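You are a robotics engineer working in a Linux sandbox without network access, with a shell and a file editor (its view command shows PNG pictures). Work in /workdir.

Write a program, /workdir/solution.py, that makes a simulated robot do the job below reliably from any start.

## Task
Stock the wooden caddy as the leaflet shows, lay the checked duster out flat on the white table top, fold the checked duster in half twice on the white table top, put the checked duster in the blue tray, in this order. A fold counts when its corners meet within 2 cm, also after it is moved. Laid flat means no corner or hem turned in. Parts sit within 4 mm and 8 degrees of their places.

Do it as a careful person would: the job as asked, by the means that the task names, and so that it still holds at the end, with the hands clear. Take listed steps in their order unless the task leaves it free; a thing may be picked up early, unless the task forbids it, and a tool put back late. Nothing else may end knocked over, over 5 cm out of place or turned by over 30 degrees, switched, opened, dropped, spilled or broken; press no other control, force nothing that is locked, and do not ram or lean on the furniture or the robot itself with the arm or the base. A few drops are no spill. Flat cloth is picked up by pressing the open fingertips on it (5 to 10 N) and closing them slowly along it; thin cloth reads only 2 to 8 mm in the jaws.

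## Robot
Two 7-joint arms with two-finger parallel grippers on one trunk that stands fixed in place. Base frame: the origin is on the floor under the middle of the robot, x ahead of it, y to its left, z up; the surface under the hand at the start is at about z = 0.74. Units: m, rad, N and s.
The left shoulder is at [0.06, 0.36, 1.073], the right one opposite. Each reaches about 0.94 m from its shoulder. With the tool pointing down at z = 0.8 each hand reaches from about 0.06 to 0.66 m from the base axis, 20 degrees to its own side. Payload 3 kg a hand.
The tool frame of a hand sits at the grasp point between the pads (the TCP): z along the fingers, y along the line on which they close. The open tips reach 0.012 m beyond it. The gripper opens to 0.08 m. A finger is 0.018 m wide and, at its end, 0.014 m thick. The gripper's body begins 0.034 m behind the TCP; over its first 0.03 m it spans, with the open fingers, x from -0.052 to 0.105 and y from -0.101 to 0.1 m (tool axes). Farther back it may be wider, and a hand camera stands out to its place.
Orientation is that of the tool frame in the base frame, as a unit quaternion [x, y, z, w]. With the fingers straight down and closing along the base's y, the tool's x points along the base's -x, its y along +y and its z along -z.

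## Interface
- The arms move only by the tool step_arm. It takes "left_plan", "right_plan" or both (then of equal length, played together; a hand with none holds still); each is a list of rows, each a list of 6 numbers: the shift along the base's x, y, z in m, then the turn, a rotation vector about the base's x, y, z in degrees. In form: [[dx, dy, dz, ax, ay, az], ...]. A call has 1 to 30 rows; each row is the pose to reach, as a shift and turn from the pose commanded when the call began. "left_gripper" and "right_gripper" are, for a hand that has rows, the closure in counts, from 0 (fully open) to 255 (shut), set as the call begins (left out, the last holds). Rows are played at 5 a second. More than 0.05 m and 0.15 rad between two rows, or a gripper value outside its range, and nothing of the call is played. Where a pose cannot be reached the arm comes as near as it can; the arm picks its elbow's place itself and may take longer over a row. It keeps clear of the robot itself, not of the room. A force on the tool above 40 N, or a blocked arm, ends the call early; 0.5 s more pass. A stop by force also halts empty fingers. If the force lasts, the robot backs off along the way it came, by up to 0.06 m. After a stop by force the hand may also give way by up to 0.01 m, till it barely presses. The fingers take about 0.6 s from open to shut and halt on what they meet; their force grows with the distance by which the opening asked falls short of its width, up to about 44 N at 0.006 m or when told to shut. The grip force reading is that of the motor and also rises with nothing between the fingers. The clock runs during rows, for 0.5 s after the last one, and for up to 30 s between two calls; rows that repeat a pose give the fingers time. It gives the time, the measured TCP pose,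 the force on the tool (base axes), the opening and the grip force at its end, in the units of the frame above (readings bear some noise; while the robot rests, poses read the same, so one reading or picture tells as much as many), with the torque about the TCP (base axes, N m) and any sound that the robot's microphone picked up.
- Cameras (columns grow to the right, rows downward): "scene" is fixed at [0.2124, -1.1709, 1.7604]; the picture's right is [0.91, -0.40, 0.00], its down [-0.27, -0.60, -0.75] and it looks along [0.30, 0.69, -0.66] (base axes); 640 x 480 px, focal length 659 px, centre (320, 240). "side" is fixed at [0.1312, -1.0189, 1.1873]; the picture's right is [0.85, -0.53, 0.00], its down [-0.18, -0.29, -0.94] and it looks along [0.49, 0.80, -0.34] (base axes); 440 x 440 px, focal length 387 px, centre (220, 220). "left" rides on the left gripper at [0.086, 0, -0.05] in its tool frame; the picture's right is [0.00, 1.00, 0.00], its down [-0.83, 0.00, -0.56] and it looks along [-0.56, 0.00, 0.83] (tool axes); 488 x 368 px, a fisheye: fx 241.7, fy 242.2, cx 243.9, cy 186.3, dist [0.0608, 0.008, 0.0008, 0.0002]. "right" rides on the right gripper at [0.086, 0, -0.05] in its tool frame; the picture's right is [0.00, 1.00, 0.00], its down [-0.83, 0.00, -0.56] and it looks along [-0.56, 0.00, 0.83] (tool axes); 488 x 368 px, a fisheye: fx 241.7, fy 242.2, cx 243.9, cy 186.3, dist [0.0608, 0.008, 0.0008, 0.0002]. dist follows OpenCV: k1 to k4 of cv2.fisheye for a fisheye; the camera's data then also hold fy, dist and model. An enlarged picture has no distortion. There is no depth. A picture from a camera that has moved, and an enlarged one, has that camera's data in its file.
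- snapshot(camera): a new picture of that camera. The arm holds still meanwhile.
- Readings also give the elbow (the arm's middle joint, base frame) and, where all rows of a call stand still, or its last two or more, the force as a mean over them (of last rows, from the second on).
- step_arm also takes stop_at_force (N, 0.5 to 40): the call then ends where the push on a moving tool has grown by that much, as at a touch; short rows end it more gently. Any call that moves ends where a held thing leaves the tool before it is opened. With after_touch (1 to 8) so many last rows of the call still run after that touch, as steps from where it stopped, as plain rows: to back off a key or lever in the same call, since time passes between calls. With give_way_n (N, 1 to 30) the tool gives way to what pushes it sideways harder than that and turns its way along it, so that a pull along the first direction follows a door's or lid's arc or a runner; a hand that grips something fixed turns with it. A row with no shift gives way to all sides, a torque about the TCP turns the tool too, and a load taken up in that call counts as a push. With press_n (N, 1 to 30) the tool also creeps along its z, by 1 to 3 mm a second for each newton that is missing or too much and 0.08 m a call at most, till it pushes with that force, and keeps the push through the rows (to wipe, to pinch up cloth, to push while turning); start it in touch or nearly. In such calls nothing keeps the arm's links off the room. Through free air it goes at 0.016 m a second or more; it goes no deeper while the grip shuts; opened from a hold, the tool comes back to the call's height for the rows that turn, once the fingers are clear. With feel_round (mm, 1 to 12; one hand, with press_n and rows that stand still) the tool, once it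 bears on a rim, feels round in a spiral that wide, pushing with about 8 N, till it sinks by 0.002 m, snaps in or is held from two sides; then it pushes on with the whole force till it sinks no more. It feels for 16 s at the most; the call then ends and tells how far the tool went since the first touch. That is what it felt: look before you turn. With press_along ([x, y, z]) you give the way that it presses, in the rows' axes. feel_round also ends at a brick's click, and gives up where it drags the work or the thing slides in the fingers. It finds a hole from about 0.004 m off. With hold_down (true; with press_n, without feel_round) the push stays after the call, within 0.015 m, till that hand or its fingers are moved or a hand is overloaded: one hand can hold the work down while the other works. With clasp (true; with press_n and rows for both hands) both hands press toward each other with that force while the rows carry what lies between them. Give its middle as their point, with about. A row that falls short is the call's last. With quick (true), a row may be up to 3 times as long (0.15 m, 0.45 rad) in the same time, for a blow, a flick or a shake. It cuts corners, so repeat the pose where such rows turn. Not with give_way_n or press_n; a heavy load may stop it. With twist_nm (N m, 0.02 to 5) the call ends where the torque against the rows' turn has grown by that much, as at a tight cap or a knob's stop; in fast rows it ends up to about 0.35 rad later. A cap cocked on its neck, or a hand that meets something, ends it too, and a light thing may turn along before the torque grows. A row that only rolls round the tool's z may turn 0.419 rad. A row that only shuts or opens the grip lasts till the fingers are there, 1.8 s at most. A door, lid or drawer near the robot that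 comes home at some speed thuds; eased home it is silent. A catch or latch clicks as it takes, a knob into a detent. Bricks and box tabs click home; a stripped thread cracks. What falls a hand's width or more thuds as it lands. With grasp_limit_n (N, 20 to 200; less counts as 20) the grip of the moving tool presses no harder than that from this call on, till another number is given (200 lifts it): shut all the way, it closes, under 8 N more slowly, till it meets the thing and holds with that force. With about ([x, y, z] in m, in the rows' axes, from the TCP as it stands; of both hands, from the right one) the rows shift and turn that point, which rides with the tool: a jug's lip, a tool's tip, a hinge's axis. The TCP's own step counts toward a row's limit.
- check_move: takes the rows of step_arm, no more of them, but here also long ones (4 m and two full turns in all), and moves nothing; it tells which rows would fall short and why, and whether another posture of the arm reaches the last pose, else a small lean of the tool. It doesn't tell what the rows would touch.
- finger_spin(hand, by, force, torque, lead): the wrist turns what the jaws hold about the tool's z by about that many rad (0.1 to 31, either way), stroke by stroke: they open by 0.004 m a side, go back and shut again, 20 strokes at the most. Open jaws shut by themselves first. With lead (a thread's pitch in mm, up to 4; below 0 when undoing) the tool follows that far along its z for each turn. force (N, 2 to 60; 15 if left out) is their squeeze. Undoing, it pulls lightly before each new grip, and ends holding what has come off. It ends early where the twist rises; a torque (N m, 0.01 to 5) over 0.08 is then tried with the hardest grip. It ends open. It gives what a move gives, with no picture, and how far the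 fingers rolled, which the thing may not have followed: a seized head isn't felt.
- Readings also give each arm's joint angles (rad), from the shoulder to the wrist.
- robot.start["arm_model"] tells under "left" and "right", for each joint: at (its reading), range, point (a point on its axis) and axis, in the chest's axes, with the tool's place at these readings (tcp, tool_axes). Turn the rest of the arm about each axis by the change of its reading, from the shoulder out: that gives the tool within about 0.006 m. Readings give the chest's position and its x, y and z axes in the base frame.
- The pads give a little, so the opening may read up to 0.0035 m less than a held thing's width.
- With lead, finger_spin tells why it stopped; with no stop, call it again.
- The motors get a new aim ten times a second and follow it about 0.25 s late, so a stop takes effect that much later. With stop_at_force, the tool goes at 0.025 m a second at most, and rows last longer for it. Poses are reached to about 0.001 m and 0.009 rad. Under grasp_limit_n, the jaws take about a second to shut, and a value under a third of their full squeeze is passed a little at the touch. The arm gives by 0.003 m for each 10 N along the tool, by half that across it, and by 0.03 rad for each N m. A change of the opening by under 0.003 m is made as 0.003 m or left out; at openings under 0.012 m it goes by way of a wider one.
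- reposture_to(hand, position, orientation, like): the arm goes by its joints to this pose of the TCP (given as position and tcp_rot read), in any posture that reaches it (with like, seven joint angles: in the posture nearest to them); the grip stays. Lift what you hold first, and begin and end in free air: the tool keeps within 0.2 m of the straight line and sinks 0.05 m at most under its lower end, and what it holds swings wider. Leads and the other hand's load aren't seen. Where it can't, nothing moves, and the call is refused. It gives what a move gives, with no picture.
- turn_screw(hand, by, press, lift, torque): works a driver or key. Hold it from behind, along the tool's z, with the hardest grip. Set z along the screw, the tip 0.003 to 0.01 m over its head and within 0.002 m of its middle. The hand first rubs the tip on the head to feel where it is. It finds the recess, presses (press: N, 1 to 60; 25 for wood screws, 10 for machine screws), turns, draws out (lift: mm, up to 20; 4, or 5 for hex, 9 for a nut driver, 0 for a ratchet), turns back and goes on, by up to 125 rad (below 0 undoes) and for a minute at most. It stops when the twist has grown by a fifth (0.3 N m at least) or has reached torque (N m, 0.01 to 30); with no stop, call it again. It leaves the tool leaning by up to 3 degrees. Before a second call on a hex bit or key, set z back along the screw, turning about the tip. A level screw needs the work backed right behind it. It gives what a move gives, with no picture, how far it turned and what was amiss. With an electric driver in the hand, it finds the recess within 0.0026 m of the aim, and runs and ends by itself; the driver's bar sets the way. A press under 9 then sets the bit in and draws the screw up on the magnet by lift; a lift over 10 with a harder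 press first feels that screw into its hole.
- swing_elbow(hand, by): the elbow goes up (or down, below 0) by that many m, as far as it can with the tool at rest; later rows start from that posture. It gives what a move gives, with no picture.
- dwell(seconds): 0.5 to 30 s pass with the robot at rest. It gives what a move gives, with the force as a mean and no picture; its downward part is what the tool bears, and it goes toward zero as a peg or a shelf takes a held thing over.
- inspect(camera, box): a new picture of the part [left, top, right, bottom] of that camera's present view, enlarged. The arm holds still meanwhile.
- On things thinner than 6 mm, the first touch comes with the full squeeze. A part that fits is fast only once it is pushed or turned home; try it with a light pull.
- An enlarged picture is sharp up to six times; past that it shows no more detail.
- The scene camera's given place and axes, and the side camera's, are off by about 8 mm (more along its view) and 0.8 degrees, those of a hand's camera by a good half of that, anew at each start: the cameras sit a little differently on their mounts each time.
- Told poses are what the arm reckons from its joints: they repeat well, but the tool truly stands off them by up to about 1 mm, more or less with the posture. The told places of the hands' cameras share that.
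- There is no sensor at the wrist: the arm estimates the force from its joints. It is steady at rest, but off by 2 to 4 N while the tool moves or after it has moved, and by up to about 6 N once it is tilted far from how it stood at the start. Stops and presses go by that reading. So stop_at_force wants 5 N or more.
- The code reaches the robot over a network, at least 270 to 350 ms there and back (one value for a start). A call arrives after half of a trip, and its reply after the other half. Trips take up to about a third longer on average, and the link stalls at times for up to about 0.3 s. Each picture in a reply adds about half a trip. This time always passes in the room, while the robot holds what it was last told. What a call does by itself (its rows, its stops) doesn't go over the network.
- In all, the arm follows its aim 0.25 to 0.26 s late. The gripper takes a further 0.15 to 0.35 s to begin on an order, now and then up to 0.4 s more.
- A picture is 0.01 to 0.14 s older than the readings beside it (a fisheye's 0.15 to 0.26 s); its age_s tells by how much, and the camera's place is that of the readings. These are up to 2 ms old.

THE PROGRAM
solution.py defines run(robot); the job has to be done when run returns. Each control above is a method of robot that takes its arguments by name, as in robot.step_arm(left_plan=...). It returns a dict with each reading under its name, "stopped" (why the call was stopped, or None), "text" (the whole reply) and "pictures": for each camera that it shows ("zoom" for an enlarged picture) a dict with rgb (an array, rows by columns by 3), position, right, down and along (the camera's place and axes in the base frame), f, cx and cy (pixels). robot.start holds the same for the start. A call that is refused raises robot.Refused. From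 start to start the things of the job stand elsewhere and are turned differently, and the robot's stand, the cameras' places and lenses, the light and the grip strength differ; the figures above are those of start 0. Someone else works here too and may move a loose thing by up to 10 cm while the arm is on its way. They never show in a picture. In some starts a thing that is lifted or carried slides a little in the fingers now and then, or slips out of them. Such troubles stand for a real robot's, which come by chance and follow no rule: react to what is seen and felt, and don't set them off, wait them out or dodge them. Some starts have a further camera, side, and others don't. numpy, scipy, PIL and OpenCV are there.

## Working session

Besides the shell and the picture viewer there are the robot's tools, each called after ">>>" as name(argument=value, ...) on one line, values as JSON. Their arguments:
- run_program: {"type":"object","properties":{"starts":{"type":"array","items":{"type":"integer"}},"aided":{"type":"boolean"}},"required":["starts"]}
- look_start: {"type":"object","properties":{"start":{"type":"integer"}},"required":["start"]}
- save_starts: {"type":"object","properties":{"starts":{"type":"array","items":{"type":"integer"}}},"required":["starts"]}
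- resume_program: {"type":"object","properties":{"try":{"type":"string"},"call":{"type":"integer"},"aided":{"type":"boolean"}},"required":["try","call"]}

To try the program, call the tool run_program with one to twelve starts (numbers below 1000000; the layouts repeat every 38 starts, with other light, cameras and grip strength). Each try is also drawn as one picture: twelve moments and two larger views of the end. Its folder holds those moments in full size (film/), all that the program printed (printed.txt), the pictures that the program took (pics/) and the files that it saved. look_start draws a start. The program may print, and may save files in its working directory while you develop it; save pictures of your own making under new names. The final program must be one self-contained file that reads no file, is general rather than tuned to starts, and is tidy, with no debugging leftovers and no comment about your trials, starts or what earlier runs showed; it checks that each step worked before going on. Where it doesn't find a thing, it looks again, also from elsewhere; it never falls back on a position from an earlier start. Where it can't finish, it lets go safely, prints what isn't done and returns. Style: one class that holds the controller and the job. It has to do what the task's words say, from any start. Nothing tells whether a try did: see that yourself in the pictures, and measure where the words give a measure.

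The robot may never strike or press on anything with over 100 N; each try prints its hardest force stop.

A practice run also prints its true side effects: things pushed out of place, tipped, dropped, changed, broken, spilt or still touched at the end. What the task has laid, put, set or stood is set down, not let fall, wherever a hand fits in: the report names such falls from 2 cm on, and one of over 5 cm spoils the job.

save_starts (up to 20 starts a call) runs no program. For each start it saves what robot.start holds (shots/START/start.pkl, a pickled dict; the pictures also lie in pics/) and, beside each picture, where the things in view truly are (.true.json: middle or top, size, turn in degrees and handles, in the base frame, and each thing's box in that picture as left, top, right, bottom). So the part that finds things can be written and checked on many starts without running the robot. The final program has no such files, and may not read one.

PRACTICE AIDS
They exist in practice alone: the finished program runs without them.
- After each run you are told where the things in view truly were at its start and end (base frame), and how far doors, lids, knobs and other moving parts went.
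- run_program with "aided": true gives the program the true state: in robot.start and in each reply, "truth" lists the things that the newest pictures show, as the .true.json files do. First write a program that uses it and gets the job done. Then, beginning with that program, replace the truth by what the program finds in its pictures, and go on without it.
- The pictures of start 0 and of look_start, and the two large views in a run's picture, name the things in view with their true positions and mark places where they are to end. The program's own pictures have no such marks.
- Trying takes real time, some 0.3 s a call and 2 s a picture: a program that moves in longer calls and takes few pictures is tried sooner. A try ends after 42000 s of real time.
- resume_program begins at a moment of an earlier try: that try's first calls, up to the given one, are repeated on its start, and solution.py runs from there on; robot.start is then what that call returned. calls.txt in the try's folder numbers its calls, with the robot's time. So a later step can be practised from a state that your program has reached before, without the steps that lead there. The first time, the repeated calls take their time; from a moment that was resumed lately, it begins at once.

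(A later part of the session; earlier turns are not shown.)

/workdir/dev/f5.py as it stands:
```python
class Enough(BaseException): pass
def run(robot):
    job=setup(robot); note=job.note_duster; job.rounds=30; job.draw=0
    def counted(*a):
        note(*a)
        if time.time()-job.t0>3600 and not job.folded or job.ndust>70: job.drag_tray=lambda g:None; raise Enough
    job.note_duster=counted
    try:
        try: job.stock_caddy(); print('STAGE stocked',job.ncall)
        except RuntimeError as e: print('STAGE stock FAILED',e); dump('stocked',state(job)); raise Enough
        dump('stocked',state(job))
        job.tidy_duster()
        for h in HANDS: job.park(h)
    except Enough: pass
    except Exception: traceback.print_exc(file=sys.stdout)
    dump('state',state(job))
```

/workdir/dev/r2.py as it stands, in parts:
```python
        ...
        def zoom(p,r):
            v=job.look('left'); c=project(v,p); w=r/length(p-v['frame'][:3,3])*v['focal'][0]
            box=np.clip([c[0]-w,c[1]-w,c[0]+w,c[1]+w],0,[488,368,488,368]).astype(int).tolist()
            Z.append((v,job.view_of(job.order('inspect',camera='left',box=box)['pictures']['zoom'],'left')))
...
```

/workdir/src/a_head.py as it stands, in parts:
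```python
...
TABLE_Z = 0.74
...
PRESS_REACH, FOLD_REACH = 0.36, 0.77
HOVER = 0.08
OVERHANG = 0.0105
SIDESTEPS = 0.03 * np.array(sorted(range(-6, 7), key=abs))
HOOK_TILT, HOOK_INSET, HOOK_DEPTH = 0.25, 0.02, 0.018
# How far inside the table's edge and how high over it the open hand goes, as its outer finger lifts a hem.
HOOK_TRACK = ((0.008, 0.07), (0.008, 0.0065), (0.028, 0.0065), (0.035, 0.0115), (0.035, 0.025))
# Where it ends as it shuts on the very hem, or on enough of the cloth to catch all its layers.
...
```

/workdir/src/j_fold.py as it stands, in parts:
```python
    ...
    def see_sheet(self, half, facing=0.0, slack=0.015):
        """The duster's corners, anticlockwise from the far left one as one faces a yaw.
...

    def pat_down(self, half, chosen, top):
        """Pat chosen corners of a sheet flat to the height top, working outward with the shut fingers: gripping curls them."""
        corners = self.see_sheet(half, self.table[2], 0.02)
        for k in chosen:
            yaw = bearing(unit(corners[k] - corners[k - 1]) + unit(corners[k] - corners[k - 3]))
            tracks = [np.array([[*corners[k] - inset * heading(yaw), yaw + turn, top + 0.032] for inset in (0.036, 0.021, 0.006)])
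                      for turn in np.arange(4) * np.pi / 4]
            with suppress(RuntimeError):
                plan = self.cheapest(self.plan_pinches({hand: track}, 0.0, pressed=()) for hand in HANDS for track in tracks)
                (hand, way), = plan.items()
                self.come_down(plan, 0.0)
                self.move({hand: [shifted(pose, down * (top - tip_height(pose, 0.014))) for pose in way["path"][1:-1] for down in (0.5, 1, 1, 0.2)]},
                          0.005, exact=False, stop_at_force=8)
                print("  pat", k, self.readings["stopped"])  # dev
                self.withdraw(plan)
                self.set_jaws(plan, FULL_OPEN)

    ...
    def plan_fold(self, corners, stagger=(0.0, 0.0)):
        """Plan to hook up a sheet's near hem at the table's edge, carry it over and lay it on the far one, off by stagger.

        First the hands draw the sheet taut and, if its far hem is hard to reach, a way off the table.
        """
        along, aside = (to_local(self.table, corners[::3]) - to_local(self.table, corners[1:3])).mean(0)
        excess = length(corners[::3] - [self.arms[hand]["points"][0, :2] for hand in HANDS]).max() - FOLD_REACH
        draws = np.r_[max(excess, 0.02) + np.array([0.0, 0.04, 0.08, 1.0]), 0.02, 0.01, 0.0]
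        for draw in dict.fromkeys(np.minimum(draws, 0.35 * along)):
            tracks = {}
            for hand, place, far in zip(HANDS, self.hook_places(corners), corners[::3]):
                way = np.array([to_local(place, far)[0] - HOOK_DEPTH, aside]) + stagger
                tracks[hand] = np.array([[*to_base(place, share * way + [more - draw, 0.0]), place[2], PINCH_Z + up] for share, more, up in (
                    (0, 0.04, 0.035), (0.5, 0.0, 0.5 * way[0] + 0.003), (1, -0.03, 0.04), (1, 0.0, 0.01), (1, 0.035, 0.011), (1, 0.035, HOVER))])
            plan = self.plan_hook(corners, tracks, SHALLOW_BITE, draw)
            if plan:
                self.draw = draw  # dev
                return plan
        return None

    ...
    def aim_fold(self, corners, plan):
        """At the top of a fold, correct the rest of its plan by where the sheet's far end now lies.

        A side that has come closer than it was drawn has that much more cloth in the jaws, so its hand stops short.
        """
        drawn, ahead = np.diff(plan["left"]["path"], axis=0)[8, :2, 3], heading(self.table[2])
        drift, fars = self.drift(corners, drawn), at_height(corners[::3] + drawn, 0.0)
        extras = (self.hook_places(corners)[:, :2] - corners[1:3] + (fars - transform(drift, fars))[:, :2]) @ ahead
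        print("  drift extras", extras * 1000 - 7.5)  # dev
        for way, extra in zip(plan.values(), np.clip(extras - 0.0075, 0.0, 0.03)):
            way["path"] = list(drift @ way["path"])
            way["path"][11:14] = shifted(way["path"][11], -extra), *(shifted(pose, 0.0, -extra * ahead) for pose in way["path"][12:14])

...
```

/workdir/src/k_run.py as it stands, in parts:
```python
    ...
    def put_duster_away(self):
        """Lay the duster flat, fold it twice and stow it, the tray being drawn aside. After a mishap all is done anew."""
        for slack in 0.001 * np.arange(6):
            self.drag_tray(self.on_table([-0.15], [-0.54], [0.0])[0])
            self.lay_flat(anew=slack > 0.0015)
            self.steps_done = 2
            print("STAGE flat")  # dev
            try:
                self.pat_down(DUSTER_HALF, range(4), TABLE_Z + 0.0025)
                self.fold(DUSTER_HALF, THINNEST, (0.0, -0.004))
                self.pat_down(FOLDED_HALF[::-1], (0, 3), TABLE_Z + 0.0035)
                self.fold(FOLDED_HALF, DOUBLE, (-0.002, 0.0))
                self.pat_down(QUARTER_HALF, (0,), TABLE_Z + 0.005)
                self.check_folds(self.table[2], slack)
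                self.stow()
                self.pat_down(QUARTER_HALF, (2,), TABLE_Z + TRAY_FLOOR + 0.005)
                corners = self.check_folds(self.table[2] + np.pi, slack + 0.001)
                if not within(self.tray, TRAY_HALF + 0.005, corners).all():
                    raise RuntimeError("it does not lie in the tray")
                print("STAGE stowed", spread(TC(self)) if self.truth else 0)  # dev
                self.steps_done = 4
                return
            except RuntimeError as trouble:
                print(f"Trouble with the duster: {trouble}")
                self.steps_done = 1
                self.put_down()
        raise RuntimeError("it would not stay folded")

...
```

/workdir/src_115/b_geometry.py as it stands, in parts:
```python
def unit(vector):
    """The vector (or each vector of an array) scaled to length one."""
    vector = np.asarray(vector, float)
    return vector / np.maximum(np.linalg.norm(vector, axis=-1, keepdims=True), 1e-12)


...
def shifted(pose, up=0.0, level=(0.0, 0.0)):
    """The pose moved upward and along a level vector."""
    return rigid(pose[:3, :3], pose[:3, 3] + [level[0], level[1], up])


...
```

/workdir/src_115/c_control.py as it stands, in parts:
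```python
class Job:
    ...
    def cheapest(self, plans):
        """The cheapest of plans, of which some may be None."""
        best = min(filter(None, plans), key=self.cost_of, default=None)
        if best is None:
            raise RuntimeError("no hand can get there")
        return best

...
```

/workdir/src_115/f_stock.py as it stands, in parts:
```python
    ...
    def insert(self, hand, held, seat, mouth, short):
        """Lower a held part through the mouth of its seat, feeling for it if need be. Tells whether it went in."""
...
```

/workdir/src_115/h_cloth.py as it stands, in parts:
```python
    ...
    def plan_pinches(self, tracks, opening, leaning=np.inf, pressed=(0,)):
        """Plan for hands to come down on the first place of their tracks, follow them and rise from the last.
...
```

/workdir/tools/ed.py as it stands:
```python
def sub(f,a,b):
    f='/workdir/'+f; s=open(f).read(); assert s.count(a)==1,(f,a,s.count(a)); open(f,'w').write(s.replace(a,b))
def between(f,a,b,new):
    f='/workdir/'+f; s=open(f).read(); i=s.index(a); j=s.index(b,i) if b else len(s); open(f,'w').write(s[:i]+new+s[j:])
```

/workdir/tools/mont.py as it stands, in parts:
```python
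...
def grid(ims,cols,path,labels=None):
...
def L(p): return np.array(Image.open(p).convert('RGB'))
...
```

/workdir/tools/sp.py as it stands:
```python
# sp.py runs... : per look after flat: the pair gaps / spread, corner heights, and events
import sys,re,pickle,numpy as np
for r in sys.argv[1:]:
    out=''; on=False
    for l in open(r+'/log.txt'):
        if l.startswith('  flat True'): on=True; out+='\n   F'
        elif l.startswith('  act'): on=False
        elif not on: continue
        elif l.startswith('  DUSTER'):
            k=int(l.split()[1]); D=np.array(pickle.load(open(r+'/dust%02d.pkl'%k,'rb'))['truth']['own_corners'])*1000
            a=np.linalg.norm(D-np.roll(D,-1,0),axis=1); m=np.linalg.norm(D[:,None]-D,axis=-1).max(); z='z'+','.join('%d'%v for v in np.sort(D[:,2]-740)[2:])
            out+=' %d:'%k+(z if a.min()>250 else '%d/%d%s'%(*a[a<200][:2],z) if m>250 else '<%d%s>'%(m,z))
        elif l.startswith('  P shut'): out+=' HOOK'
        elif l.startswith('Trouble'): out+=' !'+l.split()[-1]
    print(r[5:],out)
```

```bash
cd /workdir && python3 tools/fs.py 116 1; python3 tools/fs.py 116 2; python3 tools/sp.py runs/116*; grep -E "^  (P|drift|weave|excess|pat)|^Trouble" runs/116*/log.txt; ls runs/116*/pics | tail -30
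```

```text
116_268 dr 94 ov [-8 -9] hem [6 7] 1.8 1.8 hookpull [0 0] far [ -4 -11] slide [15  5] land [-12 -10] [-5 -7] z [3 2 1 1] top 16 
116_268 dr 20 ov [-14 -14] hem [ 9 27] 2.8 2.4 hookpull [-21 -22] far [-37 -35] slide [4 4] land [-4  7] [ -7 -24] z [17 10  1  2] top 26 <29>
116_start268 
   F 2:z2,15 3:z2,10 4:z2,9 5:z2,10 HOOK 6:12/13z2,3 7:11/13z2,3 8:11/13z2,3 9:11/13z2,3 HOOK !missed 10:5/15z3,3 11:5/15z1,2 12:5/15z1,2 HOOK 13:<29z10,17> 14:<29z9,14>
  excess [-0.1183  5.8075  7.1027  9.4512]
  pat 0 None
  pat 1 None
  pat 2 None
  pat 3 None
  excess [1.2688 6.7307 6.7885 8.9508]
  excess [ 6.8701  5.7999 -0.0112  4.5678]
  excess [7.4694 6.5053 0.3071 5.5379]
  P start [[-8, 154, 10], [-9, -161, 2], [406, 161, 1], [399, -154, 1]] l [  8. 139.  56.] w80.1 r [   8. -142.   56.] w79.8 draw 94
  P shut [[11, 151, 36], [11, -157, 37], [406, 161, 1], [399, -154, 1]] l [ 12. 138.  19.] w1.8 r [  12. -143.   19.] w1.8 draw 94
  drift [ 3.7264 -0.2562] -0.014 1.7622147
  drift extras [-3.2438  1.6935]
  P apex [[101, 152, 216], [98, -156, 213], [316, 160, 1], [309, -152, 1]] l [103. 140. 200.] w1.8 r [  98. -141.  196.] w1.8 draw 94
  P over [[304, 153, 27], [290, -155, 27], [331, 161, 1], [314, -152, 1]] l [304. 141.  10.] w1.8 r [ 290. -140.   11.] w1.8 draw 94
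  excess [ 1.8085 11.8871  1.0273  8.425 ]
  pat 0 None
  pat 3 None
  excess [12.3202  1.569   8.4486  1.9127]
  excess [ 7.4416  2.2325 11.4803  2.5027]
  excess [7.3551 2.6336 9.6797 3.1612]
  P start [[-10, 10, 0], [-4, -2, 3], [304, 1, 1], [310, -9, 2]] l [  8. -11.  56.] w79.8 r [   8. -180.   56.] w80.1 draw 20
  P shut [[10, -6, 41], [10, -20, 41], [295, 8, 1], [297, 2, 2]] l [ 12. -11.  19.] w2.4 r [  12. -181.   19.] w0.0 draw 20
Trouble hook missed
  excess [4.8705 3.9474 5.2765 0.2794]
  excess [-1.1784  7.5104  8.7438  1.3017]
  excess [0.9221 3.7399 4.6469 2.3632]
  P start [[-14, 11, -4], [-14, -4, -1], [296, -1, 1], [298, -6, 2]] l [ 8. -8. 56.] w79.8 r [   8. -178.   56.] w80.1 draw 20
  P shut [[10, -4, 39], [4, -25, 57], [275, 16, 1], [276, 11, 2]] l [12. -8. 19.] w2.8 r [  12. -179.   19.] w2.4 draw 20
  drift [-13.9028  12.0281] 0.048 1.7946994
  drift extras [25.8401 15.7294]
  P apex [[120, -8, 163], [151, -27, 159], [257, 11, 1], [259, 5, 2]] l [120. -12. 144.] w2.8 r [ 122. -183.  145.] w2.4 draw 20
  P over [[216, -2, 31], [248, -16, 18], [261, 11, 1], [263, 5, 2]] l [217.  -6.  12.] w3.2 r [ 239. -176.   11.] w2.8 draw 20
  excess [3.1872 7.2461 3.691  7.3601]
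  pat 0 None
  excess [5.1406 7.3655 2.2631 6.8711]
  weave 0.9314808894361812 0.9314808894361812
549_zoom.json
549_zoom.png
562_left.json
562_left.png
563_zoom.json
563_zoom.png
575_left.json
575_left.png
576_zoom.json
576_zoom.png
586_zoom.json
586_zoom.png
587_zoom.json
587_zoom.png
590_left.json
590_left.png
591_right.json
591_right.png
594_zoom.json
594_zoom.png
595_zoom.json
595_zoom.png
602_left.json
602_left.png
603_zoom.json
603_zoom.png
611_left.json
611_left.png
612_zoom.json
612_zoom.png
```

```bash
cd /workdir && grep -n "insp" runs/116*/log.txt | cut -c1-60 | tail -22; cat tools/mont.py
```

```text
50:#39 776.4/85 insp left  
72:#55 821.8/152 insp left  
89:#68 849.6/184 insp left  
104:#78 871.2/218 insp left  
105:#79 871.2/220 insp right  
118:#85 889.0/274 insp left  
119:#86 889.0/276 insp right  
128:#94 903.1/290 insp left  
153:#114 957.5/340 insp left  
176:#131 1005.3/417 insp left  
193:#144 1033.7/455 insp left  
208:#154 1054.4/492 insp left  
209:#155 1054.4/493 insp right  
219:#163 1068.0/510 insp left  
236:#176 1096.4/547 insp left  
253:#189 1124.5/584 insp left  
269:#199 1145.5/620 insp left  
270:#200 1145.5/622 insp right  
283:#206 1159.5/670 insp left  
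284:#207 1159.5/671 insp right  
293:#215 1178.3/700 insp left  
306:#224 1198.9/724 insp left  
import pickle,numpy as np,cv2,sys
from PIL import Image
def load(s): return pickle.load(open(f'/workdir/shots/{s}/start.pkl','rb'))
def grid(ims,cols,path,labels=None):
    h=max(i.shape[0] for i in ims); w=max(i.shape[1] for i in ims)
    rows=(len(ims)+cols-1)//cols
    out=np.zeros((rows*h,cols*w,3),np.uint8)
    for k,i in enumerate(ims):
        i=np.ascontiguousarray(i)
        if i.ndim==2: i=np.dstack([i]*3)
        i=i.astype(np.uint8).copy()
        if labels: cv2.putText(i,str(labels[k]),(4,16),0,0.55,(255,0,255),2)
        out[k//cols*h:k//cols*h+i.shape[0],k%cols*w:k%cols*w+i.shape[1]]=i
    Image.fromarray(out).save(path)
def L(p): return np.array(Image.open(p).convert('RGB'))
import json
def cam(path):
    c=json.load(open(path[:-4]+'.json'))
    c={k:(np.array(v) if isinstance(v,list) else v) for k,v in c.items()}; c['rgb']=L(path); return c
```

```bash
cd /workdir && python3 - <<'EOF'
import sys,glob; sys.path.insert(0,'tools')
from mont import *
F=sorted(glob.glob('runs/116*/pics/*zoom.png'))[-22:]
grid([cv2.resize(L(F[i]),(400,400)) for i in (2,3,4,7,10,11,12,13,15,16,17,20)],4,'view/a.png',['flat','L','R','fold1','before','L','R','after miss','before','L','R','fold2'])
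EOF
```

```text
(no output)
```

View /workdir/view/a.png

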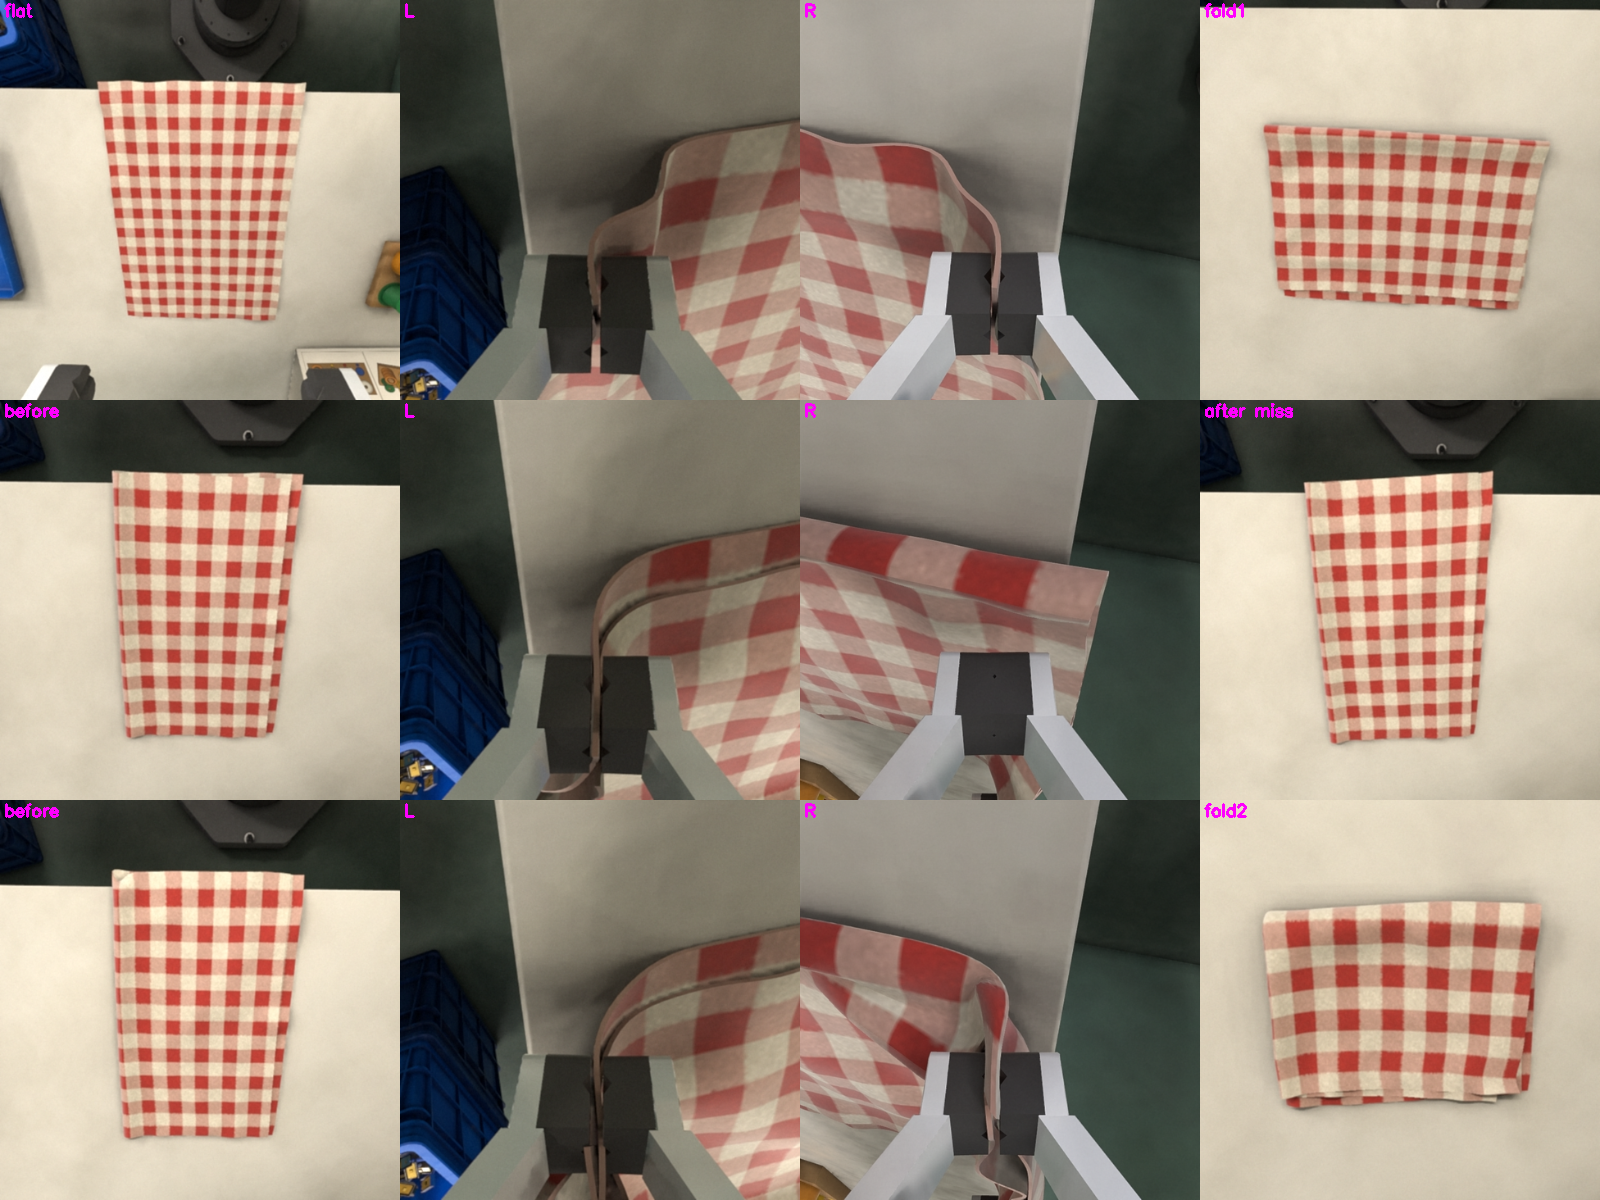

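```bash
cd /workdir && python3 - <<'EOF'
exec(open('tools/ed.py').read())
f='src/a_head.py'
sub(f,"((0.008, 0.07), (0.008, 0.0065), (0.028, 0.0065),","((0.012, 0.07), (0.014, 0.016), (0.028, 0.0065),")
sub(f,"0.25, 0.02, 0.018","0.25, 0.02, 0.016")
sub(f,"HOVER = 0.08\n","HOVER = 0.08\n# Where a corner of the duster, or the crease that ends there, is patted: how far in along each of its sides.\nCORNER_PATS, CREASE_PATS = np.linspace((0.025, 0.025), (0.004, 0.004), 3), np.linspace((0.008, 0.145), (0.008, 0.015), 6)\n")
f='src/j_fold.py'
between(f,'    def pat_down','            with suppress(RuntimeError):\n                plan = self.cheapest(self.plan_pinches({hand: track}, 0.0','''    def pat_down(self, half, pats, top):
        """Pat a sheet flat to the height top with the shut fingers. pats gives the spots at each corner that needs it."""
        corners = self.see_sheet(half, self.table[2], 0.02)
        for k, insets in pats.items():
            spots = corners[k] + insets @ unit(corners[[k ^ 1, 3 - k]] - corners[k])
            tracks = [np.array([[*spot, self.table[2] + turn, top + 0.032] for spot in spots]) for turn in np.arange(4) * np.pi / 4]
''')
sub(f,"(0.5, 0.0, 0.5 * way[0] + 0.003), (1, -0.03, 0.04),","(0.5, 0.0, 0.5 * way[0] + 0.003), (0.75, 0.0, 0.25 * way[0] + 0.02),\n                    (1, -0.02, 0.04),")
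sub(f,'''way["path"][11:14] = shifted(way["path"][11], -extra), *(shifted(pose, 0.0, -extra * ahead) for pose in way["path"][12:14])''','''way["path"][11:15] = shifted(way["path"][11], -extra), *(shifted(pose, 0.0, -extra * ahead) for pose in way["path"][12:15])''')
f='src/k_run.py'
sub(f,"DUSTER_HALF, range(4), TABLE_Z","DUSTER_HALF, dict.fromkeys(range(4), CORNER_PATS), TABLE_Z")
sub(f,"(0, 3), TABLE_Z + 0.0035","{1: CREASE_PATS, 0: CORNER_PATS, 2: CREASE_PATS, 3: CORNER_PATS}, TABLE_Z + 0.004")
sub(f,"(0,), TABLE_Z","{0: CORNER_PATS}, TABLE_Z"); sub(f,"(2,), TABLE_Z","{2: CORNER_PATS}, TABLE_Z")
EOF
tools/build.sh dev/hook.py dev/states.py dev/i2.py
```

```text
(no output)
```

>>> resume_program(try="112_start268", call=329, aided=true)

```text
start 268: the program ran to its end; ended at 1150 s after 186 calls; force stops 0; side effects: none; picture: runs/117_start268/film.png
truly, at the start (base frame, m): wooden caddy middle [0.654, 0.505, 0.78], turned -78.0 degrees; white sleeving spool middle [0.438, 0.516, 0.762], turned -82.0 degrees; red sleeving spool middle [0.506, 0.689, 0.762], turned -5.0 degrees; yellow sleeving spool middle [0.484, 0.337, 0.762], turned 147.0 degrees; green sleeving spool middle [0.64, 0.674, 0.762], turned -92.0 degrees; blue terminal pot middle [0.64, 0.25, 0.764], turned -131.0 degrees; red terminal pot middle [0.447, 0.443, 0.764], turned -82.0 degrees; yellow terminal pot middle [0.745, 0.616, 0.764], turned -55.0 degrees; amber tape roll middle [0.373, 0.582, 0.749], turned -9.0 degrees; amber tape roll middle [0.5, 0.611, 0.749], turned 97.0 degrees; amber tape roll middle [0.526, 0.471, 0.749], turned 26.0 degrees; checked duster middle [0.682, 0.139, 0.765], its own corners [[0.567, 0.217, 0.741], [0.648, 0.151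, 0.741], [0.817, 0.047, 0.743], [0.631, 0.052, 0.741]], 21% lying open; white table top top [0.785, 0.116, 0.74], turned -78.0 degrees; tray top [0.754, -0.284, 0.744], turned -69.0 degrees
truly, at the end (base frame, m): wooden caddy middle [0.656, 0.504, 0.78], turned -81.0 degrees; white sleeving spool middle [0.676, 0.601, 0.78], turned -85.0 degrees; red sleeving spool middle [0.685, 0.54, 0.78], turned -137.0 degrees; yellow sleeving spool middle [0.695, 0.479, 0.78], turned 175.0 degrees; green sleeving spool middle [0.706, 0.419, 0.78], turned -114.0 degrees; blue terminal pot middle [0.614, 0.59, 0.77], turned -101.0 degrees; red terminal pot middle [0.622, 0.536, 0.77], turned -164.0 degrees; yellow terminal pot middle [0.632, 0.481, 0.77], turned 3.0 degrees; amber tape roll middle [0.639, 0.411, 0.805], turned -152.0 degrees; amber tape roll middle [0.639, 0.413, 0.786], turned 77.0 degrees; amber tape roll middle [0.638, 0.412, 0.767], turned 16.0 degrees; checked duster middle [0.663, 0.029, 0.744], its own corners [[0.692, 0.148, 0.747], [0.699, 0.145, 0.741], [0.701, 0.148, 0.743], [0.702, 0.144, 0.749]], 26% lying open; white table top top [0.785, 0.116, 0.74], turned -78.0 degrees; tray top [0.747, -0.441, 0.744], turned -78.0 degrees
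```

```bash
cd /workdir && cat > tools/one.sh <<'EOF'
r=$1; python3 tools/fs.py $r 1; python3 tools/fs.py $r 2; python3 tools/sp.py runs/$r*; grep -E "^  (P|drift|weave|pat . [^N])|^Trouble" runs/$r*/log.txt; grep "DUSTER" runs/$r*/log.txt | awk '{printf "%s:%s ",$2,$(NF-1)}'; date
EOF
sh tools/one.sh 117
```

```text
117_268 dr 93 ov [-7 -8] hem [7 7] 1.8 1.8 hookpull [0 0] far [ -1 -22] slide [ 9 -4] land [-5  0] [-5 -5] z [3 1 1 1] top 13 
117_268 dr 20 ov [-11  -6] hem [4 7] 2.4 2.4 hookpull [-3 -6] far [-20 -18] slide [-2 -2] land [-8  2] [ 3 -3] z [8 9 1 2] top 17 <11>
117_start268 
   F 2:z2,15 3:z2,10 4:z2,9 5:z2,10 HOOK 6:5/7z1,3 7:5/7z1,3 8:6/6z1,2 9:6/7z1,2 HOOK 10:<11z8,9> 11:<10z7,9>
  P start [[-7, 154, 10], [-8, -160, 2], [407, 161, 1], [398, -155, 1]] l [ 12. 138.  56.] w80.1 r [  13. -140.   56.] w79.8 draw 93
  P shut [[11, 151, 37], [11, -156, 37], [407, 161, 1], [398, -155, 1]] l [ 12. 138.  20.] w1.8 r [  12. -141.   19.] w1.8 draw 93
  drift [-0.23   -7.6127] -0.047 1.7678022
  drift extras [-5.9682 10.9003]
  P apex [[105, 152, 218], [100, -155, 214], [320, 151, 1], [299, -160, 1]] l [105. 140. 201.] w1.8 r [ 100. -140.  196.] w1.8 draw 93
  P over [[310, 146, 27], [274, -161, 28], [329, 152, 1], [295, -159, 1]] l [309. 133.  11.] w1.8 r [ 275. -146.   11.] w1.8 draw 93
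  P start [[-11, 5, 0], [-6, 0, 2], [304, -2, 1], [310, -3, 1]] l [ 12. -15.  56.] w80.1 r [  12. -183.   56.] w80.1 draw 20
  P shut [[11, 3, 34], [12, -3, 37], [301, 1, 1], [304, 3, 2]] l [ 12. -16.  19.] w2.4 r [  12. -184.   19.] w2.4 draw 20
  drift [-6.6931 17.6841] 0.082 1.8709334
  drift extras [18.0998  0.7372]
  P apex [[127, 0, 166], [128, -6, 168], [274, 10, 1], [276, 13, 2]] l [127. -17. 150.] w2.4 r [ 127. -185.  149.] w2.4 draw 20
  P over [[242, 14, 28], [244, 7, 31], [272, 8, 1], [274, 10, 2]] l [244.  -4.  13.] w2.4 r [ 273. -171.    9.] w2.4 draw 20
  weave 0.8873616293913246 0.8873616293913246
1:0.755 2:0.755 3:0.75 4:0.749 5:0.75 6:0.753 7:0.751 8:0.752 9:0.75 10:0.757 11:0.757 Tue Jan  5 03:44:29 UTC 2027
```

```bash
cd /workdir && python3 - <<'EOF'
exec(open('tools/ed.py').read())
sub('src/j_fold.py',"extras - 0.0075","extras - 0.011")
EOF
tools/build.sh dev/hook.py dev/f5.py
```

```text
(no output)
```

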